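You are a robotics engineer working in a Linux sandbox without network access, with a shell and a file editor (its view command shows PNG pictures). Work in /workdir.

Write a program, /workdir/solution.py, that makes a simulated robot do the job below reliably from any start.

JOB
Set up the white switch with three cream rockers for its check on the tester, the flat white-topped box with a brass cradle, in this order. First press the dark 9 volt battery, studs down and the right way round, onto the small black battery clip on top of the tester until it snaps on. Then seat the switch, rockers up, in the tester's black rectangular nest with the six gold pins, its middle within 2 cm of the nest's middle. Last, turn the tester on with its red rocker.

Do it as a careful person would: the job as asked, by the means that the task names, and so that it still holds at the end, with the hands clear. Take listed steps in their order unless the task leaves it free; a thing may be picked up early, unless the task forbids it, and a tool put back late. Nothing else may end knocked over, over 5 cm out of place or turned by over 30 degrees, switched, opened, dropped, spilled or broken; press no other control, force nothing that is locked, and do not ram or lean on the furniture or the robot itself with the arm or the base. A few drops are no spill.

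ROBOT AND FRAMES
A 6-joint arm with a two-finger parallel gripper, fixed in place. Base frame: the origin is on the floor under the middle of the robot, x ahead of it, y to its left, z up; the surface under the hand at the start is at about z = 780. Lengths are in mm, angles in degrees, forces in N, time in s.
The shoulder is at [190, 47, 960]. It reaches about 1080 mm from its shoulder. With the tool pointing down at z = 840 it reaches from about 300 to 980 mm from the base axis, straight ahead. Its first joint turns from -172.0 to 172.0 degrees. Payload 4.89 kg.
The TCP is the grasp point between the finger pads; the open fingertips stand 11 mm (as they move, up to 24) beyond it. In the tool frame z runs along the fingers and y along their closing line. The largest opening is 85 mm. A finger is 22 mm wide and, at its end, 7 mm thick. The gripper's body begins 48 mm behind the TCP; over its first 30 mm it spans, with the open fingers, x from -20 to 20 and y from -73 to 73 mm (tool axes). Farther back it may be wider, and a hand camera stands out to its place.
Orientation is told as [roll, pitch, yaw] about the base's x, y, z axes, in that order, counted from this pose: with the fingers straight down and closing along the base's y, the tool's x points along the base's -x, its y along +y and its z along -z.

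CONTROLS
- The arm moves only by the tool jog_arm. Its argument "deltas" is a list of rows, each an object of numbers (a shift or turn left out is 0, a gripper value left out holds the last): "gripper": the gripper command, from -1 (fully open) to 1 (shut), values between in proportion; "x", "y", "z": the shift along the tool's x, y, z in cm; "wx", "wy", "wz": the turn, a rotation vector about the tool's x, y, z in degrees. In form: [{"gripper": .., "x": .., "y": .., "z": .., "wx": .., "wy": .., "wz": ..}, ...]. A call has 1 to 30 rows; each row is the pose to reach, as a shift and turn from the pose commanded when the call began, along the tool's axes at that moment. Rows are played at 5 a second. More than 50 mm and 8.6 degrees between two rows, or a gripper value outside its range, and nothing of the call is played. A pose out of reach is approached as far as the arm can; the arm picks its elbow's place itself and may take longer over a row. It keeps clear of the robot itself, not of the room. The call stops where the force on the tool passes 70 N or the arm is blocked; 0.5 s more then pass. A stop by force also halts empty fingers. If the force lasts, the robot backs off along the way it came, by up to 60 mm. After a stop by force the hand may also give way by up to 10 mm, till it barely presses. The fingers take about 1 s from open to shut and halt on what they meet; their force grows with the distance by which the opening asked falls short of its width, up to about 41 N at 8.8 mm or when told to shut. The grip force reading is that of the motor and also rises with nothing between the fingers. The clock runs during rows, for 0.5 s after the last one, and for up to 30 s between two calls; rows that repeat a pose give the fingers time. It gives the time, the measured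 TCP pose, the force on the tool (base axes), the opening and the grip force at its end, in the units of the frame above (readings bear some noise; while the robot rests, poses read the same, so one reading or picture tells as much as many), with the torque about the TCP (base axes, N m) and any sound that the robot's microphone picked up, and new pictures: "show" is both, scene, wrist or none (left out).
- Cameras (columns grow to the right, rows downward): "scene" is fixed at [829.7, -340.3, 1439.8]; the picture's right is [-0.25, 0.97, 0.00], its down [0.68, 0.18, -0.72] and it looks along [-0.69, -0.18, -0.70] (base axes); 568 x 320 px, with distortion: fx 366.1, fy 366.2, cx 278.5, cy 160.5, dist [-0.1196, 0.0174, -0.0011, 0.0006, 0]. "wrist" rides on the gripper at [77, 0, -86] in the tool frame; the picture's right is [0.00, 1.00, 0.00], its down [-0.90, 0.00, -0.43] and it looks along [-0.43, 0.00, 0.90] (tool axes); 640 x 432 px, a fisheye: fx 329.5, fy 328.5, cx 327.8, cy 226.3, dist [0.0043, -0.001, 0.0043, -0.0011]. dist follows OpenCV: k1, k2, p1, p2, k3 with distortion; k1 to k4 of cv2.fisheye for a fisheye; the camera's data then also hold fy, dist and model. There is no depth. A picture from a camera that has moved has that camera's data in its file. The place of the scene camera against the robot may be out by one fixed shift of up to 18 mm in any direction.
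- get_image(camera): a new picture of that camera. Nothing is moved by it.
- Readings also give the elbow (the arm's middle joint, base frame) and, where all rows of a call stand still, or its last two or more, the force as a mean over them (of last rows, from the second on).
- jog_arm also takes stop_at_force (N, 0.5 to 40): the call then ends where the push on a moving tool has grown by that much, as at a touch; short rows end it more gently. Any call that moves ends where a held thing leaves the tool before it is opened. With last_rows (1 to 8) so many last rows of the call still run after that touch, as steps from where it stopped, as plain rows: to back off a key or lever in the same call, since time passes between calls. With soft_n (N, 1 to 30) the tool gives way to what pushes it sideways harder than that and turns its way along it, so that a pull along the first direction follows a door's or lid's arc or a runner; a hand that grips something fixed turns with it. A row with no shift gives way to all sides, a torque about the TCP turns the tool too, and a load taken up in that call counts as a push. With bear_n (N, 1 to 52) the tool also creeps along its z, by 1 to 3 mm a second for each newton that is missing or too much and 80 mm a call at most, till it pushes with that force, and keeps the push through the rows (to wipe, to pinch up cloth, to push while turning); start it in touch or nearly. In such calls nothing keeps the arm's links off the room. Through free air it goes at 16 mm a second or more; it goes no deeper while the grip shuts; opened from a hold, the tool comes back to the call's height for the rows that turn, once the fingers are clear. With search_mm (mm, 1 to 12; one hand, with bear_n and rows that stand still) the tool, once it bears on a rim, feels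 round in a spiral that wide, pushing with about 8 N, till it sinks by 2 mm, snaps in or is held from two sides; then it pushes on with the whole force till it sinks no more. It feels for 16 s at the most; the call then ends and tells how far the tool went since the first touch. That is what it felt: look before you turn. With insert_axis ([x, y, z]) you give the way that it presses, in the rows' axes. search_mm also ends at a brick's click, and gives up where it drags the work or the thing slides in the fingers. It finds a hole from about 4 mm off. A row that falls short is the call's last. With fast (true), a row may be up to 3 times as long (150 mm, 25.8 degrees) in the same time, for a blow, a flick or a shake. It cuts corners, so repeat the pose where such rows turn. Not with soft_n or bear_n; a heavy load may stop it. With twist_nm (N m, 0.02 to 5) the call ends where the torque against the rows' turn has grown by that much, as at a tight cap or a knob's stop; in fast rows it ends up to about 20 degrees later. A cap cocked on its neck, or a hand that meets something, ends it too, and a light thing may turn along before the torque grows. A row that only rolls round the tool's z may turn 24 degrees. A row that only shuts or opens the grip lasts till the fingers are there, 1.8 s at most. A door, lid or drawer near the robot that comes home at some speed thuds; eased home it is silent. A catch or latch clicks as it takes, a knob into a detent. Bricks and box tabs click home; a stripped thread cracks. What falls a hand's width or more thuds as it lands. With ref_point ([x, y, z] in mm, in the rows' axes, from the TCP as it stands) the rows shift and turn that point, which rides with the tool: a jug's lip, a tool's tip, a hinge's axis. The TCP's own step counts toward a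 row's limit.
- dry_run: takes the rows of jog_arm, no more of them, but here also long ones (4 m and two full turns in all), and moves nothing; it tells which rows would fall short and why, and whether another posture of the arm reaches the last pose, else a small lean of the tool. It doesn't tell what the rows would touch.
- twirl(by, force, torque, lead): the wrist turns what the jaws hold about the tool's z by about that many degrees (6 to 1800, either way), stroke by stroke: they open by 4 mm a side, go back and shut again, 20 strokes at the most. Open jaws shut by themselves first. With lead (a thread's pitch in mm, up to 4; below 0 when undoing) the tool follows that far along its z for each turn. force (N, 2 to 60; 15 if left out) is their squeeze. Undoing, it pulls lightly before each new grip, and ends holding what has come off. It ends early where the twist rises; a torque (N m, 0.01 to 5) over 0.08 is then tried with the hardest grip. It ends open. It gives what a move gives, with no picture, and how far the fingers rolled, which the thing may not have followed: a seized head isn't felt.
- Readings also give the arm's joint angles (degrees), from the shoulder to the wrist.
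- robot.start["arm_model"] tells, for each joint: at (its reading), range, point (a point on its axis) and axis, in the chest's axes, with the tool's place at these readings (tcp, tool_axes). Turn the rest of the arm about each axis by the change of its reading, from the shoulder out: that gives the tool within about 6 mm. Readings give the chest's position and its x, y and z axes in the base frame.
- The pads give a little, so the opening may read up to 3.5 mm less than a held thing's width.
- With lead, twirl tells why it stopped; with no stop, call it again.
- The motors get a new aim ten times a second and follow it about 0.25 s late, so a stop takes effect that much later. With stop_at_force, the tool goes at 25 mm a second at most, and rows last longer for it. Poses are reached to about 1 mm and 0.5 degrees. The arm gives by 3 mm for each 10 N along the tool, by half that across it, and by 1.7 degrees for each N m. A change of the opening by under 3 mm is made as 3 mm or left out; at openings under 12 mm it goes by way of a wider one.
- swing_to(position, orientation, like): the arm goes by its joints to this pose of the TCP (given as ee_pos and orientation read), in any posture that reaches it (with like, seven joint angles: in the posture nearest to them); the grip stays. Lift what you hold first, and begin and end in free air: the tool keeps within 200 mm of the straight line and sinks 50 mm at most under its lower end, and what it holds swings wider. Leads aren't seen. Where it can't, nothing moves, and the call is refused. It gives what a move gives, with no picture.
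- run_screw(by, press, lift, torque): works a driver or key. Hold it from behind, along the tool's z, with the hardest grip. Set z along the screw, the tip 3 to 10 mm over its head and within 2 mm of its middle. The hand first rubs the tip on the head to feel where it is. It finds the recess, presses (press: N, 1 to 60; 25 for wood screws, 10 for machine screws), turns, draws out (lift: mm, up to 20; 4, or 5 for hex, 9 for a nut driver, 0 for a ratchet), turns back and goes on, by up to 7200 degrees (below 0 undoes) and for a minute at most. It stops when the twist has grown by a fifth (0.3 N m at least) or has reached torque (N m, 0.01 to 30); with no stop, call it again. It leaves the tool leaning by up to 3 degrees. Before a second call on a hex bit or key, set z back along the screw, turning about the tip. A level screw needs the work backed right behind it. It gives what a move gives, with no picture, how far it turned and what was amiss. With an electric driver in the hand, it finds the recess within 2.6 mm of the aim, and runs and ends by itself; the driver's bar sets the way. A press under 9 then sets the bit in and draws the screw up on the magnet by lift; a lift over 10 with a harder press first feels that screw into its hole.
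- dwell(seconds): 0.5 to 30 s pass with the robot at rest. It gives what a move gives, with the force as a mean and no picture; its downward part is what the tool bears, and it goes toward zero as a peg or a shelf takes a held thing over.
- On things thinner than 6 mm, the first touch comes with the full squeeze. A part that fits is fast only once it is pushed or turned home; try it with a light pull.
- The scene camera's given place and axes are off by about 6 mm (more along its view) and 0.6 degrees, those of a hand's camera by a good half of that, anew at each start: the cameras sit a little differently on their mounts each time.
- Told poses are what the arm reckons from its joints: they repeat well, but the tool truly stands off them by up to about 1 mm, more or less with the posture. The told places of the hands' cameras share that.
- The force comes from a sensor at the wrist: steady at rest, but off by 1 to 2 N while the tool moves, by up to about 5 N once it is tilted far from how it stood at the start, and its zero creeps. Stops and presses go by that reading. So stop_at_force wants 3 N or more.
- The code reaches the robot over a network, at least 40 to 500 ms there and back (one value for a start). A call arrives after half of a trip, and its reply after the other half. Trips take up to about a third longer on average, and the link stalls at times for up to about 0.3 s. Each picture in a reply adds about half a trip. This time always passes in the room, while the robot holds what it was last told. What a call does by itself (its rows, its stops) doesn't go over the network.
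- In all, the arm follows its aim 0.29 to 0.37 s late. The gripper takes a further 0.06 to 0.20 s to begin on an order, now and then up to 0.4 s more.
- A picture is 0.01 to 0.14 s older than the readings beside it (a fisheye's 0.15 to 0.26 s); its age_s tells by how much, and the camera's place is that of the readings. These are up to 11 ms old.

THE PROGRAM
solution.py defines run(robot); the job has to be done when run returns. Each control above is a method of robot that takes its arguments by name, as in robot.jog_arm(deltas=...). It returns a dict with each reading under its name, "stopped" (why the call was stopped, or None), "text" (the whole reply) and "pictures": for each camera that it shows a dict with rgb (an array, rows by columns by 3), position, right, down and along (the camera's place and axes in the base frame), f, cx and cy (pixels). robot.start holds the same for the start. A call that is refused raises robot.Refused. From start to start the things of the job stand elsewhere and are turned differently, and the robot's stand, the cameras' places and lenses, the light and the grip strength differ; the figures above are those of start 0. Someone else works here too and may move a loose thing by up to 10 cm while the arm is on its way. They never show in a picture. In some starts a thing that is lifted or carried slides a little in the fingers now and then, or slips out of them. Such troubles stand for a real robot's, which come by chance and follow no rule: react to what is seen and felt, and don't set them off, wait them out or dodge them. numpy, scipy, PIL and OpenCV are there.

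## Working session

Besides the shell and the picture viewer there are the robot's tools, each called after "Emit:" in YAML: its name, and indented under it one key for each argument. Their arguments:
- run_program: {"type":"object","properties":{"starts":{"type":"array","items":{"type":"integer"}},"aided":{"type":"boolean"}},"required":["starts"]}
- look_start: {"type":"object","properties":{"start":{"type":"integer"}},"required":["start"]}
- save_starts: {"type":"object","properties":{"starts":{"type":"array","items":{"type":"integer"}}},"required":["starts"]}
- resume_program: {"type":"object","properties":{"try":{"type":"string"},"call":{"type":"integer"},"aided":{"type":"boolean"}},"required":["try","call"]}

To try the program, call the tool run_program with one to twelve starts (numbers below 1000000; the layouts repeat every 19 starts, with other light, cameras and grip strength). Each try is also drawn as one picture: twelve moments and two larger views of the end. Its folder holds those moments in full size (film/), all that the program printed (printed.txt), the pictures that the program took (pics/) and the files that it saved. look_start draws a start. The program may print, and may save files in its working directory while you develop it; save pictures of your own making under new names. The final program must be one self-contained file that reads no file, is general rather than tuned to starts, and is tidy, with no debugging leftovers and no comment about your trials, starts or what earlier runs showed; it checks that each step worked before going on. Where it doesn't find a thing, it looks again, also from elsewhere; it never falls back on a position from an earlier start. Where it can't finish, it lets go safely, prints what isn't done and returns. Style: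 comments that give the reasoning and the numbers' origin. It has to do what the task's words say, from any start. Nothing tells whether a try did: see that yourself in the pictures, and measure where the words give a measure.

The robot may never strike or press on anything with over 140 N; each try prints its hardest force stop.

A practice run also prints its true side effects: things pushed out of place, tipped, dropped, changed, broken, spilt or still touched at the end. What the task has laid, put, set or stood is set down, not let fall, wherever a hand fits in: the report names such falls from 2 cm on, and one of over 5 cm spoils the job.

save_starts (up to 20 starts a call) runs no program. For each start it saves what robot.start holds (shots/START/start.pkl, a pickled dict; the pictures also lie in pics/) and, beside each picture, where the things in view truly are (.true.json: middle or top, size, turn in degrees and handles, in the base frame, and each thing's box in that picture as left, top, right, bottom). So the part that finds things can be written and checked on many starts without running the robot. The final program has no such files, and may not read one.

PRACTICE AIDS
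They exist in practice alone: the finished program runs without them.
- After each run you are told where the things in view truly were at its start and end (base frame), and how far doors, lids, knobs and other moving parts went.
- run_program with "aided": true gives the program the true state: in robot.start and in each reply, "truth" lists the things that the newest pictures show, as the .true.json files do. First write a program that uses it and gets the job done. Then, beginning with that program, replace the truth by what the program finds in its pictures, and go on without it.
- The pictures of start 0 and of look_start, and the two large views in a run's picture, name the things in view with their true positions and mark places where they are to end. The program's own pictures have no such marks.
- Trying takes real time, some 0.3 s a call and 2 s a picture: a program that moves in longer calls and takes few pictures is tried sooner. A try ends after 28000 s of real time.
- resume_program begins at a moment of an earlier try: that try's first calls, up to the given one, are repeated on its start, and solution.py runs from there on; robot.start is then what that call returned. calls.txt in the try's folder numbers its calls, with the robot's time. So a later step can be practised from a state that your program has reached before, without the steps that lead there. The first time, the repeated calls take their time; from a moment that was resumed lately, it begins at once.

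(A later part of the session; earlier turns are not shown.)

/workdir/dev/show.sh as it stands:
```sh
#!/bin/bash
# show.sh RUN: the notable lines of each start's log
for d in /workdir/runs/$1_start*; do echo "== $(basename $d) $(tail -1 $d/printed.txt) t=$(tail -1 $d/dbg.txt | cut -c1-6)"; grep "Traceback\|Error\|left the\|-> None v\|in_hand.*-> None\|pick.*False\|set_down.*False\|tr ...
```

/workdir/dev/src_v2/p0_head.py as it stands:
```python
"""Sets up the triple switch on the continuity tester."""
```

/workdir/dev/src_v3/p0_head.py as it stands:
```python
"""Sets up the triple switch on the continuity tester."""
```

Emit:
run_program:
  starts: [30,119,145,162,163]
  aided: true

```text
start 30: the program ran to its end; ended at 224 s after 119 calls; force stops 0; side effects: none; picture: runs/032_start30/film.png
truly, at the start (base frame, mm): continuity tester middle [334.0, -516.0, 810.0], turned -103.0 degrees; white triple switch middle [425.0, -887.0, 792.0], turned 177.0 degrees; tester nest top [357.0, -450.0, 816.0], turned -103.0 degrees; tester power switch middle [268.0, -587.0, 819.0], turned to -7.0 degrees (shut -7.0, open 7.0); pliers handle middle [-125.0, -753.0, 789.0], turned to 0.0 degrees (shut 0.0, open 30.0); light blue cable middle [-159.0, -826.0, 788.0]; orange combination pliers middle [-95.0, -763.0, 789.0], turned -69.0 degrees; white cable middle [-200.0, -854.0, 792.0]; short red wire middle [-67.0, -695.0, 782.0], turned 154.0 degrees; dark blue cable middle [-210.0, -902.0, 783.0]; dark red cable middle [-239.0, -913.0, 788.0]; royal blue cable middle [-273.0, -952.0, 802.0]; black wire coil middle [-274.0, -954.0, 801.0]; royal blue wire coil middle [-260.0, -962.0, 804.0]; short red wire middle [-65.0, -920.0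, 782.0], turned 177.0 degrees; white cable middle [-221.0, -979.0, 782.0]
truly, at the end (base frame, mm): continuity tester middle [334.0, -516.0, 810.0], turned -103.0 degrees; white triple switch middle [357.0, -449.0, 828.0], turned -103.0 degrees; tester nest top [357.0, -450.0, 816.0], turned -103.0 degrees; tester power switch middle [268.0, -587.0, 819.0], turned to 7.0 degrees (shut -7.0, open 7.0); white switch second rocker middle [357.0, -449.0, 840.0], turned to 7.0 degrees (shut -7.0, open 7.0); white switch third rocker middle [338.0, -445.0, 840.0], turned to 7.0 degrees (shut -7.0, open 7.0); white switch first rocker middle [376.0, -454.0, 840.0], turned to -7.0 degrees (shut -7.0, open 7.0); 9 volt battery middle [354.0, -610.0, 841.0], turned -103.0 degrees; single-stripped white lead middle [187.0, -815.0, 782.0], turned 102.0 degrees; cream surface socket middle [508.0, -799.0, 800.0], turned -174.0 degrees; clear-handled screwdriver middle [145.0, -834.0, 788.0], turned -73.0 degrees; single-stripped blue lead middle [170.0, -862.0, 782.0], turned 89.0 degrees
truly, parts that move: tester power switch turns from -7 (shut) to 7 (open) degrees: -7 at the start, -7 to 7 on the way, 7 at the end; pliers handle turns from 0 (shut) to 30 (open) degrees: 0 at the start, 0 to 0 on the way, 0 at the end; white switch third rocker turns from -7 (shut) to 7 (open) degrees: 7 at the start, 7 to 7 on the way, 7 at the end; white switch second rocker turns from -7 (shut) to 7 (open) degrees: 7 at the start, 7 to 7 on the way, 7 at the end; white switch first rocker turns from -7 (shut) to 7 (open) degrees: -7 at the start, -7 to -7 on the way, -7 at the end; sprung contact pin slides from 0 (shut) to 2 (open) mm: -0 at the start, -0 to -0 on the way, -0 at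 the end; lamp terminal screw turns from 0 (shut) to 540 (open) degrees: 0 at the start, 0 to 0 on the way, 0 at the end; live terminal screw turns from 0 (shut) to 540 (open) degrees: 0 at the start, 0 to 0 on the way, 0 at the end
Done: find the tester
Done: snap the battery onto the clip
Done: seat the switch in the nest
Done: turn the tester on

start 119: the program ran to its end; ended at 565 s after 401 calls; force stops 0; side effects: none; picture: runs/032_start119/film.png
truly, at the start (base frame, mm): continuity tester middle [355.0, -557.0, 810.0], turned 111.0 degrees; white triple switch middle [298.0, -788.0, 792.0], turned 177.0 degrees; tester nest top [373.0, -625.0, 816.0], turned 111.0 degrees; tester power switch middle [369.0, -462.0, 819.0], turned to -7.0 degrees (shut -7.0, open 7.0); white cable middle [-200.0, -804.0, 792.0]; light blue cable middle [-159.0, -776.0, 788.0]; pliers handle middle [-125.0, -703.0, 789.0], turned to 0.0 degrees (shut 0.0, open 30.0); orange combination pliers middle [-95.0, -713.0, 789.0], turned -69.0 degrees; dark blue cable middle [-210.0, -852.0, 783.0]; dark red cable middle [-239.0, -863.0, 788.0]; royal blue cable middle [-273.0, -902.0, 802.0]; royal blue wire coil middle [-260.0, -912.0, 804.0]; black wire coil middle [-274.0, -904.0, 801.0]; short red wire middle [-67.0, -645.0, 782.0], turned 154.0 degrees; short red wire middle [-65.0, -870.0, 782.0], turned 177.0 degrees; dark red wire coil middle [-164.0, -937.0, 787.0]
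truly, at the end (base frame, mm): continuity tester middle [355.0, -557.0, 810.0], turned 111.0 degrees; white triple switch middle [373.0, -625.0, 828.0], turned 111.0 degrees; tester nest top [373.0, -625.0, 816.0], turned 111.0 degrees; tester power switch middle [370.0, -462.0, 819.0], turned to 7.0 degrees (shut -7.0, open 7.0); white switch second rocker middle [373.0, -625.0, 840.0], turned to 7.0 degrees (shut -7.0, open 7.0); white switch third rocker middle [391.0, -618.0, 840.0], turned to 7.0 degrees (shut -7.0, open 7.0); white switch first rocker middle [354.0, -632.0, 840.0], turned to -7.0 degrees (shut -7.0, open 7.0); 9 volt battery middle [286.0, -490.0, 841.0], turned 110.0 degrees; cream surface socket middle [508.0, -749.0, 800.0], turned -174.0 degrees; single-stripped white lead middle [187.0, -765.0, 782.0], turned 102.0 degrees; clear-handled screwdriver middle [145.0, -784.0, 788.0], turned -73.0 degrees; hooked white wire middle [224.0, -861.0, 782.0], turned 29.0 degrees; short white wire middle [245.0, -913.0, 829.0], turned -59.0 degrees; short white wire middle [235.0, -914.0, 824.0], turned -160.0 degrees; short white wire middle [230.0, -924.0, 831.0], turned -95.0 degrees; short green wire middle [313.0, -933.0, 808.0], turned -170.0 degrees
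truly, parts that move: tester power switch turns from -7 (shut) to 7 (open) degrees: -7 at the start, -7 to 7 on the way, 7 at the end; pliers handle turns from 0 (shut) to 30 (open) degrees: 0 at the start, 0 to 0 on the way, 0 at the end; white switch third rocker turns from -7 (shut) to 7 (open) degrees: 7 at the start, 7 to 7 on the way, 7 at the end; white switch second rocker turns from -7 (shut) to 7 (open) degrees: 7 at the start, 7 to 7 on the way, 7 at the end; white switch first rocker turns from -7 (shut) to 7 (open) degrees: -7 at the start, -7 to -7 on the way, -7 at the end; earth terminal screw turns from 0 (shut) to 540 (open) degrees: 0 at the start, 0 to 0 on the way, 0 at the end; sprung contact pin slides from 0 (shut) to 2 (open) mm: -0 at the start, -0 to -0 on the way, -0 at the end; live terminal screw turns from 0 (shut) to 540 (open) degrees: 0 at the start, 0 to 0 on the way, 0 at the end
Done: find the tester
Done: snap the battery onto the clip
Done: seat the switch in the nest
Done: turn the tester on

start 145: the program ran to its end; ended at 196 s after 112 calls; force stops 0; side effects: none; picture: runs/032_start145/film.png
truly, at the start (base frame, mm): continuity tester middle [419.0, -442.0, 810.0], turned 141.0 degrees; white triple switch middle [58.0, -567.0, 792.0], turned 177.0 degrees; tester nest top [469.0, -492.0, 816.0], turned 141.0 degrees; tester power switch middle [383.0, -353.0, 819.0], turned to -7.0 degrees (shut -7.0, open 7.0); light blue cable middle [-159.0, -726.0, 788.0]; white cable middle [-200.0, -754.0, 792.0]; short red wire middle [-54.0, -750.0, 782.0], turned 63.0 degrees; dark blue cable middle [-210.0, -802.0, 783.0]; short red wire middle [-65.0, -820.0, 782.0], turned 177.0 degrees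; pliers handle middle [-125.0, -653.0, 789.0], turned to 0.0 degrees (shut 0.0, open 30.0); dark red cable middle [-239.0, -813.0, 788.0]; orange combination pliers middle [-95.0, -663.0, 789.0], turned -69.0 degrees; dark red wire coil middle [-164.0, -887.0, 787.0]; royal blue wire coil middle [-260.0, -862.0, 804.0]; royal blue cable middle [-273.0, -852.0, 802.0]; black wire coil middle [-274.0, -854.0, 801.0]
truly, at the end (base frame, mm): continuity tester middle [419.0, -442.0, 810.0], turned 141.0 degrees; white triple switch middle [469.0, -492.0, 828.0], turned 141.0 degrees; tester nest top [469.0, -492.0, 816.0], turned 141.0 degrees; tester power switch middle [383.0, -353.0, 819.0], turned to 7.0 degrees (shut -7.0, open 7.0); white switch second rocker middle [469.0, -492.0, 840.0], turned to 7.0 degrees (shut -7.0, open 7.0); white switch third rocker middle [481.0, -477.0, 840.0], turned to 7.0 degrees (shut -7.0, open 7.0); white switch first rocker middle [456.0, -508.0, 840.0], turned to -7.0 degrees (shut -7.0, open 7.0); 9 volt battery middle [325.0, -420.0, 841.0], turned 142.0 degrees; cream surface socket middle [508.0, -699.0, 800.0], turned -174.0 degrees; single-stripped white lead middle [187.0, -715.0, 782.0], turned 102.0 degrees
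truly, parts that move: tester power switch turns from -7 (shut) to 7 (open) degrees: -7 at the start, -7 to 7 on the way, 7 at the end; pliers handle turns from 0 (shut) to 30 (open) degrees: 0 at the start, 0 to 0 on the way, 0 at the end; white switch third rocker turns from -7 (shut) to 7 (open) degrees: 7 at the start, 7 to 7 on the way, 7 at the end; white switch second rocker turns from -7 (shut) to 7 (open) degrees: 7 at the start, 7 to 7 on the way, 7 at the end; white switch first rocker turns from -7 (shut) to 7 (open) degrees: -7 at the start, -7 to -7 on the way, -7 at the end
Done: find the tester
Done: snap the battery onto the clip
Done: seat the switch in the nest
Done: turn the tester on

start 162: the program ran to its end; ended at 304 s after 156 calls; force stops 0; side effects: none; picture: runs/032_start162/film.png
truly, at the start (base frame, mm): continuity tester middle [483.0, -526.0, 810.0], turned -110.0 degrees; white triple switch middle [122.0, -664.0, 792.0], turned 177.0 degrees; tester nest top [514.0, -463.0, 816.0], turned -110.0 degrees; tester power switch middle [410.0, -589.0, 819.0], turned to -7.0 degrees (shut -7.0, open 7.0); pliers handle middle [-75.0, -753.0, 789.0], turned to 0.0 degrees (shut 0.0, open 30.0); light blue cable middle [-109.0, -826.0, 788.0]; orange combination pliers middle [-45.0, -763.0, 789.0], turned -69.0 degrees; white cable middle [-150.0, -854.0, 792.0]; short red wire middle [-17.0, -695.0, 782.0], turned 154.0 degrees; dark blue cable middle [-160.0, -902.0, 783.0]; dark red cable middle [-189.0, -913.0, 788.0]; short red wire middle [-15.0, -920.0, 782.0], turned 177.0 degrees; short red wire middle [35.0, -884.0, 781.0], turned -149.0 degrees; royal blue cable middle [-223.0, -952.0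, 802.0]; royal blue wire coil middle [-210.0, -962.0, 804.0]; black wire coil middle [-224.0, -954.0, 801.0]
truly, at the end (base frame, mm): continuity tester middle [479.0, -522.0, 810.0], turned -109.0 degrees; white triple switch middle [509.0, -458.0, 828.0], turned -109.0 degrees; tester nest top [509.0, -458.0, 816.0], turned -109.0 degrees; tester power switch middle [407.0, -586.0, 819.0], turned to 7.0 degrees (shut -7.0, open 7.0); white switch second rocker middle [509.0, -458.0, 840.0], turned to 7.0 degrees (shut -7.0, open 7.0); white switch third rocker middle [490.0, -452.0, 840.0], turned to 7.0 degrees (shut -7.0, open 7.0); white switch first rocker middle [527.0, -464.0, 840.0], turned to -7.0 degrees (shut -7.0, open 7.0); 9 volt battery middle [490.0, -617.0, 841.0], turned -109.0 degrees; cream surface socket middle [558.0, -799.0, 800.0], turned -174.0 degrees; single-stripped white lead middle [237.0, -815.0, 782.0], turned 102.0 degrees
truly, parts that move: tester power switch turns from -7 (shut) to 7 (open) degrees: -7 at the start, -7 to 7 on the way, 7 at the end; pliers handle turns from 0 (shut) to 30 (open) degrees: 0 at the start, 0 to 0 on the way, 0 at the end; white switch third rocker turns from -7 (shut) to 7 (open) degrees: 7 at the start, 7 to 7 on the way, 7 at the end; white switch second rocker turns from -7 (shut) to 7 (open) degrees: 7 at the start, 7 to 7 on the way, 7 at the end; white switch first rocker turns from -7 (shut) to 7 (open) degrees: -7 at the start, -7 to -7 on the way, -7 at the end; earth terminal screw turns from 0 (shut) to 540 (open) degrees: 0 at the start, 0 to 0 on the way, 0 at the end; live terminal screw turns from 0 (shut) to 540 (open) degrees: 0 at the start, 0 to 0 on the way, 0 at the end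; neutral terminal screw turns from 0 (shut) to 540 (open) degrees: 0 at the start, 0 to 0 on the way, 0 at the end
Done: find the tester
Done: snap the battery onto the clip
Done: seat the switch in the nest
Done: turn the tester on

start 163: the program ran to its end; ended at 204 s after 119 calls; force stops 0; side effects: none; picture: runs/032_start163/film.png
truly, at the start (base frame, mm): continuity tester middle [334.0, -516.0, 810.0], turned -103.0 degrees; white triple switch middle [425.0, -887.0, 792.0], turned 177.0 degrees; tester nest top [357.0, -450.0, 816.0], turned -103.0 degrees; tester power switch middle [268.0, -587.0, 819.0], turned to -7.0 degrees (shut -7.0, open 7.0); pliers handle middle [-125.0, -753.0, 789.0], turned to 0.0 degrees (shut 0.0, open 30.0); white cable middle [-200.0, -854.0, 792.0]; light blue cable middle [-159.0, -826.0, 788.0]; orange combination pliers middle [-95.0, -763.0, 789.0], turned -69.0 degrees; dark red cable middle [-239.0, -913.0, 788.0]; dark blue cable middle [-210.0, -902.0, 783.0]; royal blue cable middle [-273.0, -952.0, 802.0]; black wire coil middle [-274.0, -954.0, 801.0]; royal blue wire coil middle [-260.0, -962.0, 804.0]; white cable middle [-221.0, -979.0, 782.0]; dark red wire coil middle [-164.0, -987.0, 787.0]; dark blue wire coil middle [-293.0, -994.0, 789.0]
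truly, at the end (base frame, mm): continuity tester middle [334.0, -516.0, 810.0], turned -103.0 degrees; white triple switch middle [357.0, -450.0, 828.0], turned -103.0 degrees; tester nest top [357.0, -450.0, 816.0], turned -103.0 degrees; tester power switch middle [268.0, -587.0, 819.0], turned to 7.0 degrees (shut -7.0, open 7.0); white switch second rocker middle [357.0, -450.0, 840.0], turned to 7.0 degrees (shut -7.0, open 7.0); white switch third rocker middle [338.0, -446.0, 840.0], turned to 7.0 degrees (shut -7.0, open 7.0); white switch first rocker middle [376.0, -455.0, 840.0], turned to -7.0 degrees (shut -7.0, open 7.0); 9 volt battery middle [354.0, -610.0, 841.0], turned -103.0 degrees; single-stripped white lead middle [187.0, -815.0, 782.0], turned 102.0 degrees; cream surface socket middle [508.0, -799.0, 800.0], turned -174.0 degrees; clear-handled screwdriver middle [145.0, -834.0, 788.0], turned -73.0 degrees; single-stripped blue lead middle [170.0, -862.0, 782.0], turned 89.0 degrees
truly, parts that move: tester power switch turns from -7 (shut) to 7 (open) degrees: -7 at the start, -7 to 7 on the way, 7 at the end; pliers handle turns from 0 (shut) to 30 (open) degrees: 0 at the start, 0 to 0 on the way, 0 at the end; white switch third rocker turns from -7 (shut) to 7 (open) degrees: 7 at the start, 7 to 7 on the way, 7 at the end; white switch second rocker turns from -7 (shut) to 7 (open) degrees: 7 at the start, 7 to 7 on the way, 7 at the end; white switch first rocker turns from -7 (shut) to 7 (open) degrees: -7 at the start, -7 to -7 on the way, -7 at the end; live terminal screw turns from 0 (shut) to 540 (open) degrees: 0 at the start, 0 to 0 on the way, 0 at the end; earth terminal screw turns from 0 (shut) to 540 (open) degrees: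 0 at the start, 0 to 0 on the way, 0 at the end; neutral terminal screw turns from 0 (shut) to 540 (open) degrees: 0 at the start, 0 to 0 on the way, 0 at the end
Done: find the tester
Done: snap the battery onto the clip
Done: seat the switch in the nest
Done: turn the tester on
```

```bash
cd /workdir/dev; ./show.sh 032 170; grep -n "move \|find \|press_battery\|plan " ../runs/032_start119/dbg.txt | cut -c1-170; echo; grep -n "land\|jog" ../runs/032_start162/dbg.txt | grep -v "bear_n': [0-9]*}" | cut -c1-170
```

```text
== 032_start119 Done: turn the tester on t=560.5 
123.3 jog {} [199.6, -530.2, 884.8] F [-0.4, 0.0, 0.0] w 0.0 stopped in row 4: the held thing left the tool
146.4 free_spots [ 181.4 -498.2 788.5] 41.80 -> ([ 160.4 -444.2 780. ],[ 100.4 -489.2 780. ],[ 115.4 -579.2 780. ]) 
180.6 jog {} [160.2, -444.1, 836.1] F [-0.58, 0.68, -0.83] w 32.4 stopped in row 4: the held thing left the tool
202.0 free_spots [ 165.7 -436. 788.5] 41.80 -> ([ 159.7 -442. 780. ],[ 144.7 -502. 780. ],[ 99.7 -457. 780. ]) 
202.0 pick battery grip26.0 -> False w85.2 f0.0 
214.7 free_spots [ 165.8 -436.2 788.5] 41.80 -> ([ 159.8 -442.2 780. ],[ 144.8 -502.2 780. ],[ 99.8 -457.2 780. ]) 
214.7 pick battery grip26.0 -> False w85.2 f0.1 
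227.3 free_spots [ 165.7 -435.9 788.5] 41.80 -> ([ 159.7 -441.9 780. ],[ 144.7 -501.9 780. ],[ 99.7 -456.9 780. ]) 
227.3 pick battery grip26.0 -> False w85.2 f0.1 
249.2 free_spots [ 165.7 -436.3 788.5] 41.80 -> ([ 159.7 -442.3 780. ],[ 144.7 -502.3 780. ],[ 99.7 -457.3 780. ]) 
249.2 pick battery grip26.0 -> False w85.2 f0.1 
261.7 free_spots [ 165.6 -436.1 788.5] 41.80 -> ([ 159.6 -442.1 780. ],[ 144.6 -502.1 780. ],[ 99.6 -457.1 780. ]) 
261.7 pick battery grip26.0 -> False w85.2 f0.2 
285.9 free_spots [ 165.8 -436.5 788.5] 41.80 -> ([ 159.8 -442.5 780. ],[ 144.8 -502.5 780. ],[ 99.8 -457.5 780. ]) 
344.9 free_spots [ 159.9 -443.2 788.5] 41.80 -> ([ 153.9 -449.2 780. ],[ 168.9 -509.2 780. ],[ 93.9 -434.2 780. ]) 
474.2 jog {} [299.0, -761.9, 896.3] F [0.0, 0.7, -0.3] w 39.2 stopped in row 5: the held thing left the tool
== 032_start145 Done: turn the tester on t=192.8 
== 032_start162 Done: turn the tester on t=300.6 
124.4 sits_in battery <[87.1 41.2 28. ] y0.0 t0.0> 1.80 4 -> False 
192.9 jog {} [121.4, -689.2, 885.4] F [-0.2, 0.1, 0.6] w 5.3 stopped in row 5: the held thing left the tool
== 032_start163 Done: turn the tester on t=200.9 
== 032_start30 Done: turn the tester on t=219.6 
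9: 84.0  find switch -> None <[ 297.7 -788.3  803.5] y-3.3 t0.0>TRUE [298.0, -788.0, 792.0] y177.0 t0 [780.0, 805.0] [33.6s]
13:108.4  find battery -> None <[ 199.7 -530.   804.7] y0.9 t0.0>TRUE [200.0, -530.0, 803.0] y180.0 t0 [780.0, 827.0] [16.9s]
14:108.4   plan battery -> Plan(w26.0 tcp[ 0.   0.  11.9] a[ 0.  0. -1.] goal<[ 285.4 -490.8  844. ] y-69.0 t0.0> h873)  
19:125.2  move battery -> False  
23:141.2  find battery -> None <[ 181.4 -498.2  788.5] y-148.3 t90.0>TRUE [182.0, -499.0, 789.0] y-148.0 t90 [780.0, 797.0] [9.3s]
24:141.2   plan battery -> None  
26:146.4   plan battery -> None  [3.4s]
27:146.4   plan battery -> Plan(w46.5 tcp[ 0.  14.6  0. ] a[-0. -1. -0.] goal<[ 160.4 -444.2  788.5] y-135.0 t90.0> h822)  
32:182.5  move battery -> False  [6.8s]
35:197.7  find battery -> None <[ 165.7 -436.   788.5] y-158.8 t90.0>TRUE [166.0, -437.0, 789.0] y-160.0 t90 [780.0, 797.0] [9.6s]
36:197.7   plan battery -> None  
38:202.0   plan battery -> Plan(w26.0 tcp[-0.  20.8  8.5] a[ 0.  -0.8 -0.6] goal<[ 144.7 -502.   804.7] y-135.0 t0.0> h838)  
40:202.0  move battery -> False  
43:210.6  find battery -> None <[ 165.8 -436.2  788.5] y-159.6 t90.0>TRUE [166.0, -437.0, 789.0] y-160.0 t90 [780.0, 797.0] 
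44:210.6   plan battery -> None  
46:214.7   plan battery -> Plan(w26.0 tcp[-0.  20.8  8.5] a[ 0.  -0.8 -0.6] goal<[ 144.8 -502.2  804.7] y180.0 t0.0> h838)  
48:214.7  move battery -> False  
51:223.2  find battery -> None <[ 165.7 -435.9  788.5] y-158.8 t90.0>TRUE [166.0, -437.0, 789.0] y-160.0 t90 [780.0, 797.0] 
52:223.2   plan battery -> None  
54:227.3   plan battery -> Plan(w26.0 tcp[-0.  20.8  8.5] a[ 0.  -0.8 -0.6] goal<[ 159.7 -441.9  804.7] y135.0 t0.0> h838)  
56:227.3  move battery -> False  
59:244.0  find battery -> None <[ 165.7 -436.3  788.5] y-159.3 t90.0>TRUE [166.0, -437.0, 789.0] y-160.0 t90 [780.0, 797.0] [9.5s]
60:244.0   plan battery -> None  
62:249.2   plan battery -> Plan(w26.0 tcp[-0.  20.8  8.5] a[ 0.  -0.8 -0.6] goal<[ 159.7 -442.3  804.7] y-135.0 t0.0> h838)  
64:249.2  move battery -> False  
67:257.6  find battery -> None <[ 165.6 -436.1  788.5] y-159.4 t90.0>TRUE [166.0, -437.0, 789.0] y-160.0 t90 [780.0, 797.0] 
68:257.6   plan battery -> None  
70:261.7   plan battery -> Plan(w26.0 tcp[-0.  20.8  8.5] a[ 0.  -0.8 -0.6] goal<[ 144.6 -502.1  804.7] y-45.0 t0.0> h838)  
72:261.7  move battery -> False  
75:280.6  find battery -> None <[ 165.8 -436.5  788.5] y-159.8 t90.0>TRUE [166.0, -437.0, 789.0] y-160.0 t90 [780.0, 797.0] [9.3s]
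76:280.6   plan battery -> None  
78:285.9   plan battery -> None  [2.4s]
79:285.9   plan battery -> Plan(w26.0 tcp[ 0.  17.4 -6. ] a[ 0. -1. -0.] goal<[ 159.8 -442.5  788.5] y-45.0 t90.0> h822)  
87:332.7  move battery -> False  [6.1s]
90:340.9  find battery -> None <[ 159.9 -443.2  788.5] y-45.2 t90.0>TRUE [161.0, -442.0, 789.0] y-45.0 t90 [780.0, 797.0] 
91:340.9   plan battery -> None  
93:344.9   plan battery -> Plan(w26.0 tcp[ 0.  20.8 14.5] a[ 0.  -0.8 -0.6] goal<[ 168.9 -509.2  804.7] y-135.0 t0.0> h838)  
101:380.0  move battery -> False  
105:396.2  find battery -> None <[ 165.1 -504.4  804.7] y-135.7 t0.0>TRUE [165.0, -504.0, 803.0] y-135.0 t0 [780.0, 827.0] [8.9s]
106:396.2   plan battery -> Plan(w26.0 tcp[ 0.   0.  17.4] a[ 0.  0. -1.] goal<[ 284.7 -490.   844. ] y110.9 t0.0> h873)  
116:430.0  move battery -> True  
120:436.0  find battery -> None <[ 286.3 -490.2  843.7] y110.6 t0.0>TRUE [286.0, -490.0, 843.0] y111.0 t0 [819.0, 866.0] 
128:450.3  press_battery -> on  
131:457.1  find switch -> None <[ 297.8 -788.2  803.5] y-3.4 t0.0>TRUE [298.0, -788.0, 792.0] y177.0 t0 [780.0, 805.0] 
132:457.1   plan switch -> Plan(w58.0 tcp[ 0.  26.   2.6] a[ 0.  0. -1.] goal<[ 371.7 -624.5  839.5] y-69.3 t0.0> h894)  
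137:476.1  move switch -> False  
140:502.2  find switch -> None <[ 298.9 -747.4  803.5] y-3.2 t0.0>TRUE [299.0, -747.0, 792.0] y177.0 t0 [780.0, 805.0] [20.8s]
141:502.2   plan switch -> Plan(w58.0 tcp[  0.  -26.    2.6] a[ 0.  0. -1.] goal<[ 371.7 -624.5  839.5] y-69.3 t0.0> h894)  
154:540.0  move switch -> True  [2.5s]
158:546.9  find switch -> None <[ 372.8 -625.   839.4] y-69.3 t0.0>TRUE [373.0, -625.0, 828.0] y111.0 t0 [816.0, 841.0] 

3: 36.7       jog {'stop_at_force': 4} [508.1, -585.4, 839.9] F [-0.3, 0.6, 0.7] w 0.0  stopped in row 8: the force on the tool changed by as much a 
20:115.9        jog {'stop_at_force': 4} [492.4, -619.0, 856.8] F [-0.2, 0.0, 1.0] w 26.0  stopped in row 8: the force on the tool changed by as much a 
21:115.9    land <[ 492.8 -619.2  856.2] y160.1 t180.0> 0 -> 0.60  
36:145.2        jog {'stop_at_force': 4} [490.5, -618.7, 859.5] F [-0.1, 0.1, 0.9] w 26.0  stopped in row 7: the force on the tool changed by as much a 
37:145.2    land <[ 491.  -618.5  858. ] y160.2 t180.0> 0 -> 1.53  
46:160.1       jog {'stop_at_force': 4} [492.1, -620.8, 889.7] F [-0.1, 0.2, 1.7] w 0.0  stopped in row 9: the force on the tool changed by as much a 
59:192.9       jog {} [121.4, -689.2, 885.4] F [-0.2, 0.1, 0.6] w 5.3  stopped in row 5: the held thing left the tool; the commande 
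75:237.3        jog {'stop_at_force': 4} [539.7, -470.1, 847.0] F [0.3, 0.7, -0.5] w 57.6  stopped in row 4: the force on the tool changed by as much a 
76:250.7        jog {'bear_n': 6, 'search_mm': 3} [534.3, -465.7, 843.4] F [0.81, 0.28, 5.28] w 57.6  stopped in row 3: it sank and bears again, or is held from t 
77:250.7    land <[ 539.  -470.5  843.2] y160.1 t173.0> 2 -> 0.20  
86:297.5       jog {'stop_at_force': 4} [402.9, -594.6, 845.1] F [0.0, -0.4, 1.4] w 0.0 HEARD click stopped in row 7: the force on the tool changed by as much a 
```

```bash
cd /workdir/dev && cat build.sh && wc -l src/*.py && cat src/p0_head.py src/p3_arm.py
```

```text
#!/bin/bash
# build.sh [extra files]: joins the parts into solution.py
cd /workdir/dev; cat src/p0*.py src/p1*.py src/p2*.py src/p3*.py src/p4*.py src/p5*.py "$@" > ../solution.py; python -m py_compile ../solution.py && wc -l ../solution.py
   91 src/debug.py
   15 src/p0_head.py
  200 src/p1_shapes.py
  326 src/p2_vision.py
  156 src/p3_arm.py
  131 src/p4_things.py
  642 src/p5_job.py
 1561 total
"""Sets up the triple switch on the tester: battery onto the clip, switch into the nest, tester on.

Seeing. The cameras give no depth, so the tester, the battery and the switch are modelled as a few coloured
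faces. Drawings of these are slid over a picture to find a thing, and their edges are then fitted to two
views to measure it. The large tester comes first, and calibrates the hand camera's mounting on the way.

Handling. Grips and carrying heights are chosen from the same models. A held thing is looked at again before
it is set down, as it may have slid; so is the tester, as it may have been moved. What slips out is sought
anew and, if it has fallen awkwardly, first laid on bare bench the right way up.

Checking. The battery's way round is felt by its height on the clip, and it is on when it snaps. The switch
is measured in the nest after the hand has left it. The tester is on when its READY lamp is lit.

Lengths are in mm, angles in degrees and forces in N.
"""


# ---------------------------------------------------------------- arm

OPEN = 85.0
TRAVEL_HEIGHT = TABLE + 125         # shut fingertips pass 15 mm over a battery that stands on the clip


def hand_points(opening):
    """Points on the fingers, and on the rest of the hand, in the tool's frame."""
    gap, tip = opening / 2, fingertip(opening)
    sections = ((0, 7), (5, 8.6), (11, 10.5), (22, 14), (38, 17))               # behind the tip, thickness there
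    fingers = [(x, side * (gap + share * thickness), tip - back) for back, thickness in sections
               for x in (-11, -5.5, 0, 5.5, 11) for side in (-1, 1) for share in (0, 0.5, 1)]
    knuckles = [(x, side * y, z) for x in (-20, 20) for side in (-1, 1)
                for y, z in ((gap + 22, tip - 38), (0, -48), (gap + 30, -48), (max(gap + 30, 63), -65))]
    barrel = [(radius * np.cos(a), radius * np.sin(a), z) for a in np.arange(12) * np.pi / 6
              for radius, z in ((42, -78), (44, -98), (45, -118), (45, -140), (52, -185), (60, -230))]
    camera = [(x, y, z) for x, z in ((55, -92), (77, -83), (98, -74), (108, -95), (118, -115)) for y in (-24, 0, 24)]
    return np.array(fingers), np.array(knuckles + barrel + camera)


class Arm:
    """Moves to poses in the base frame, always reckoning from the measured pose."""

    # From the arm's model: the wrist stands 243 mm behind the TCP and 133 mm beside the arm's
    # plane, and 100 mm beyond the end of two links that stretch to 817 mm.
    WRIST, SIDEWAYS, BEYOND, STRETCH = 243.0, 133.3, 100.0, 817.0
    ROLL_LIMIT = 168.0              # the last joint ends at 175 degrees

    def __init__(self, robot):
        self.robot, self.reading, self.sounds = robot, robot.start, []
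        chest = Pose(np.array(robot.start['chest axes'], float).T, np.array(robot.start['chest position'], float))
        self.shoulder = np.r_[chest.at(robot.start['arm_model']['point'][0])[:2], chest.p[2]]

    @property
    def pose(self):
        return tool_pose(self.reading)

    @property
    def opening(self):
        return self.reading['gripper_width']

    def bearing(self, wrist):
        """The first joint's angle for a place of the wrist."""
        away = (wrist - self.shoulder)[:2]
        return heading(away) - np.degrees(np.arcsin(min(self.SIDEWAYS / np.linalg.norm(away), 1)))

    def compose(self, point, roll, lean=np.zeros(3)):
        """The tool's pose from its last joint's angle and its lean (a level rotation vector)."""
        yaw = self.bearing(point + spin(lean) @ UP * self.WRIST) - roll
        return Pose(spin(lean) @ turn('z', yaw) @ TOOL_DOWN, point)

    def split(self, pose):
        """The roll and lean of `compose`."""
        back = -pose.R[:, 2]
        lean = lean_of(back)
        yaw = heading(spin(-lean) @ -pose.R[:, 0])
        return wrap(self.bearing(pose.p + back * self.WRIST) - yaw), lean

    def wrist_joints(self, pose):
        """The middles of the three housings behind the hand; the last is the forearm's end."""
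        wrist = pose.at([0, 0, -self.WRIST])
        across = turn('z', self.bearing(wrist))[:, 1]
        bend = wrist - self.BEYOND * unit(np.cross(pose.R[:, 2], across))
        return np.array([wrist, bend, bend - self.SIDEWAYS * across])

    def reaches(self, pose):
        wrist, _, forearm = self.wrist_joints(pose) - self.shoulder
        return np.linalg.norm(wrist[:2]) > 240 and np.linalg.norm(forearm) < self.STRETCH - 8

    def route(self, start, end, step=45.0, angle=8.0):
        """Poses along a straight line, with the last joint turning the way that avoids its end."""
        (roll, lean), (end_roll, end_lean) = self.split(start), self.split(end)
        least = max(np.linalg.norm(end.p - start.p) / step, np.linalg.norm(end_lean - lean) / angle, 1)
        for count in itertools.count(int(np.ceil(least))):
            poses = [self.compose(start.p + share * (end.p - start.p), roll + share * (end_roll - roll),
                                  lean + share * (end_lean - lean)) for share in np.linspace(0, 1, count + 1)]
            if min(np.trace(a.R.T @ b.R) for a, b in zip(poses, poses[1:])) > 1 + 2 * np.cos(np.radians(angle)):
                return poses[1:]

    def rows(self, poses, opening=None):
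        grip = {} if opening is None else {'gripper': float(1 - 2 * opening / OPEN)}
        changes = [self.pose.inverse() @ pose for pose in poses]
        return [dict(zip(('x', 'y', 'z', 'wx', 'wy', 'wz'),
                         [*(c.p / 10).tolist(), *Rotation.from_matrix(c.R).as_rotvec(degrees=True).tolist()]), **grip)
                for c in changes]

    def jog(self, rows, **options):
        """Plays rows; tells whether they ran to their end."""
        self.reading = self.robot.jog_arm(deltas=rows, **options)
        self.listen(self.reading)
        return not self.reading['stopped'] and 'out of reach' not in self.reading['text']

    def listen(self, reply):
        self.sounds += re.findall('snap|pop|click', str(reply.get('heard')))

    def last_heard(self, *kinds, since=0):
        """The latest of these sounds, or None."""
        return next((sound for sound in self.sounds[since:][::-1] if sound in kinds), None)

    def go(self, pose, opening=None, step=45.0, rest=0, **options):
        # 20 rows a call keep a call's turn under half a circle; `rest` more rows let the arm settle.
        poses = self.route(self.pose, pose, step) + [pose] * rest
        return all(self.jog(self.rows(poses[k:k + 20], opening), **options) for k in range(0, len(poses), 20))

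    def settle(self, pose):
        """Takes out what is left of a pose's error."""
        return np.linalg.norm(self.pose.p - pose.p) < 0.5 or self.go(pose, rest=1)

    def forward(self, point):
        """The axis about which the first joint brings a point toward the robot's front."""
        return UP * -np.sign(point[1] - self.shoulder[1])

    def travel(self, pose, opening):
        """Goes up, across and down with an empty hand, and comes to rest for a picture. Tells whether it could."""
        start = self.pose
        height = max(min(start.p[2], pose.p[2]), TRAVEL_HEIGHT + 2 * max(slant(-p.R[:, 2]) for p in (start, pose)) / 3)
        up, over = ([p.shifted(UP * (height - p.p[2]))] if p.p[2] < height - 5 else [] for p in (start, pose))
        # Turned far back, the arm meets the robot's body as it folds. The way out is to swing forward first.
        swing = spin(15 * self.forward(start.p))
        swung = Pose(swing, self.shoulder - swing @ self.shoulder) @ (up or [start])[0]
        for across in (over, [swung] + over):
            if (self.can_follow(up + across + [pose])
                    and all(self.go(p) for p in up) and all(self.go(p, opening) for p in across)
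                    and self.go(pose, opening, rest=2)):        # a picture is up to 0.26 s old, the arm 0.37 s late
                return True
        return False

    @staticmethod
    def backed_off(pose):
        """Drawn back along the tool till the open fingers are above everything."""
        return pose.shifted(-pose.R[:, 2] * max(45, (TRAVEL_HEIGHT - 15 - pose.p[2]) / -pose.R[2, 2]))

    def grip(self, opening):
        return self.jog(self.rows([self.pose], opening))

    def can_follow(self, poses):
        path = [p for a, b in zip([self.pose] + poses, poses) for p in self.route(a, b, 400, 60)]
        try:
            return 'fall short' not in self.robot.dry_run(deltas=self.rows(path))['text']
        except self.robot.Refused:
            return False

    def feel_down(self, pose, beyond):
        """Lowers the tool through a pose till it touches; tells whether it did.

        A stop takes 0.35 s, so the last millimetres go at 5 mm/s: 6 N of overshoot on the arm's give.
        """
        return not (self.go(pose.shifted(4 * UP), step=5, stop_at_force=4)
                    and self.go(pose.shifted(-beyond * UP), step=1, stop_at_force=4))

    def bear(self, force):
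        """Pushes along the tool with this force, and gives the height that it comes to."""
        self.jog([{}] * 6, bear_n=force)
        return self.pose.p[2]
```

```bash
cd /workdir/dev && cat src/p4_things.py
```

```text
# ---------------------------------------------------------------- the two loose things

Grip = namedtuple('Grip', 'pose width cost leave')  # the tool's pose in the thing's frame; the opening to let go
Hold = namedtuple('Hold', 'grip pose view')         # the thing's pose in the hand when it was gripped; the view then
X, Y = np.eye(3)[:2]
SPREAD = 10.0                       # the fingers come and go this much wider than what they take


def grip_at(tip, closing, approach, width, cost=0.0):
    axes = np.c_[np.cross(closing, approach), closing, approach]
    return Grip(Pose(axes, tip - approach * fingertip(width)), width, cost, width + SPREAD)


def sound_grips(shape, grips):
    """Those of the grips that get 60 square mm of pad on a shape and otherwise keep off it."""
    for grip in grips:
        pad = grip.pose.at([(x, grip.width / 2 - 1, fingertip(grip.width) - back)
                            for x in range(-10, 11, 2) for back in range(1, 36, 2)])
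        touching = pad[shape.distance(pad) <= 0]
        hand = grip.pose.at(np.vstack(hand_points(grip.width + SPREAD)))
        if len(touching) >= 15 and shape.distance(hand).min() > 1:
            # More pad, and nearer the middle, holds better.
            off_middle = np.linalg.norm(np.cross(touching.mean(0) - shape.middles[0], grip.pose.R[:, 1]))
            yield grip._replace(cost=100 / len(touching) + off_middle / 20)


class Battery:
    name, shape = 'battery', BATTERY
    white = False
    yaw_step = 15                   # of the search: its corners then stay within 3 mm of a drawing's
    sink = 25.0                     # room for a slide in the fingers: most of the depth of the grip
    hover = 10.0                    # last look before it is set down: clear of the clip's studs
    rims = 0                        # the clip is open all round
    # How it can rest (the first is how it is wanted): attitude, and the height of its origin.
    rests = [(np.eye(3), BATTERY_FOOT), (turn('x', 90), 8.5), (turn('y', 90), 13.0)]
    rightings = rests[:1]           # how to leave it on the bench so that it ends as wanted, best first
    # And how to leave it where the hand can't right it in one go.
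    layovers = [(R @ turn('z', half), height) for R, height in rests[1:] for half in (0, 180)]

    def __init__(self):
        # Grips from all round, because after a fall it is stood up with the hand leaning one way, then the other.
        ways = [(side * closing, spin(closing * pitch) @ -UP, width)
                for closing, width in ((X, 26.0), (Y, 17.0)) for side in (-1, 1)
                for pitch in (0, 12, -12, 35, -35, 45, -45, 55, -55, 72, -72, 90, -90, 110, -110, 135, -135)]
        ways += [(side * UP, approach, 46.5) for side in (-1, 1) for approach in (X, -X, Y, -Y)]
        self.grips = list(sound_grips(BATTERY, [
            grip_at(approach * depth + UP * along, closing, approach, width)
            for closing, approach, width in ways for depth in (12, 6.5, 3.5, 1, -1.5, -8) for along in (0, -6, 8)
            if along == 0 or (width < 40 and abs(approach[2]) < 0.9)]))

    @staticmethod
    def confirm(views, pose):
        """Checks the colour, and tells the studs' end by the labels' grey band. Gives the pose or None."""
        core = pose.at(list(itertools.product((-8, 0, 8), (-4, 4), range(-16, 17, 4))))
        inside = np.vstack([view.colours(core) for view in views])
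        if len(inside) < 20 or np.median(warmth(inside)) > WOOD_WARMTH or np.percentile(inside.mean(1), 30) > 125:
            return None
        band = 0.0
        for view, side in itertools.product(views, (-1, 1)):
            facing = unit(pose.local(view.camera().p) - Y * side * 8.2)[1] * side
            ends = [view.colours(pose.at([(x, side * 8.2, end * z) for x in range(-9, 10, 2) for z in (13, 15.5, 18)]))
                    for end in (-1, 1)]
            if facing > 0.15 and min(map(len, ends)) > 15:
                # The band is bright all over, whereas print leaves dark gaps.
                low, high = (np.percentile(end.mean(1), 25) + 20 for end in ends)
                band += facing * np.log(low / high)
        return pose if band > -0.08 else pose @ Pose(turn('x', 180), np.zeros(3))

    def in_hand(self, hold, view, others):
        """Its pose between the pads, by its outline; None where that doesn't show."""
        pose, axes = view.tool @ hold.pose, view.tool.R
        # If the hand has leaned over since the grip, what slid down then lies sideways now.
        up_then = axes @ hold.view.tool.R[2]
        ups = [UP] if slant(up_then) < 15 else [UP, unit(UP + up_then), up_then]
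        places = [pose.p - up * slide for up in ups for slide in np.arange(0, self.sink + 10, 2.5)]
        # The dark clip behind it suggests slides that would take it into the tester.
        guesses = [Pose(pose.R, place) for place in places
                   if all(other.distance(frame.local([place - UP * BATTERY_FOOT]))[0] > -2 for other, frame in others)]
        found = [(match(view, BATTERY, [guess.R], guess.p, 1.5, 0.8, others, WHITE)[0][0], guess) for guess in guesses]
        # One view can't tell the distance, so the fit may move it down, but hardly sideways.
        # It is held near its middle, so it doesn't tip.
        axes = np.c_[unit(np.cross(axes[:, 1], UP)), axes[:, 1], UP]
        fits = [fit([view], BATTERY, guess, (0.3, 0.5, 5, 0, 0, 0), others, (4, 2.5, 2), axes)
                for guess in [pose] + [guess for _, guess in best_first(found)[:4]]]
        best = max(range(len(fits)), key=lambda k: fits[k][1] + (0.08 if k == 0 else 0))    # mostly it hasn't slid
        return view.tool.inverse() @ fits[best][0] if fits[best][1] > 0.35 else None


class Switch:
    name, shape = 'switch', SWITCH
    white = True
    yaw_step = 7.5
    sink = 12.0
    hover = 19.0                    # its body is then clear of the nest's walls
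    rims = 2                        # its body, and then the fingers, pass the nest's walls with only 1 mm of play
    rests = [(np.eye(3), SWITCH_HEIGHT), (turn('y', 180), 7.5), (turn('y', 49), 25.0)]  # on its rockers, on a long edge
    # The hand can't turn it right over. But set on the plate's end, it tips face up.
    rightings = [(R, -(SWITCH.corners @ R[2]).min()) for R in
                 [np.eye(3)] + [turn('x', side * tilt) for tilt in (45, 60, 70, 80) for side in (-1, 1)]]
    layovers = rests[1:2]
    face = np.array([(x, y, 1.2 * (abs(y) < 29)) for x in np.arange(-26, 27, 1.3) for y in np.arange(-37, 38, 1.3)])

    def __init__(self):
        # Across the plate, 26 mm or more from its middle: there the fingers pass the nest's guide tabs.
        self.grips = [grip_at(Y * along + approach * depth / -approach[2], side * X, approach, 58.0,
                              (17 - depth) / 4 + abs(abs(along) - 26) / 8)
                      for side in (-1, 1) for along in (26, -26, 31, -31, 10, -10) for depth in (17, 12, 7)
                      for approach in (spin(X * pitch) @ -UP for pitch in (0, 8, -8, 16, -16, 25, -25, 40, -40))]
        # By the body, for when it lies on its face. The fingers open wide to let the plate tip past them.
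        self.grips += [grip._replace(leave=OPEN) for grip in sound_grips(SWITCH, [
            grip_at(Y * along - UP * under, side * X, spin(X * pitch) @ UP, 42.0) for side in (-1, 1)
            for pitch in (0, 45, -45, 52, -52, 59, -59) for along in (-8, 0, 8) for under in (7, 13.5, 15, 17)])]

    @staticmethod
    def confirm(views, pose):
        """Checks that the side which the pose turns to the camera shows its pattern, and not the other side's."""
        for view in views:
            score, flipped = (match(view, SWITCH, [R], pose.p, 1.5, 0.7, ground=WHITE)[0][0]
                              for R in (pose.R, pose.R @ turn('y', 180)))
            if score > max(flipped, 0.3):
                return pose
        return None

    def in_hand(self, hold, view, others):
        """Its pose between the pads, by the pattern of its face: its white outline is lost against the tester."""
        if hold.pose.R[2, 2] > -0.5:
            return None
        motion, score = follow_pattern(hold.view, view, hold.pose.at(self.face), self.sink + 6)
        return motion @ hold.pose if score > 0.5 else None
```

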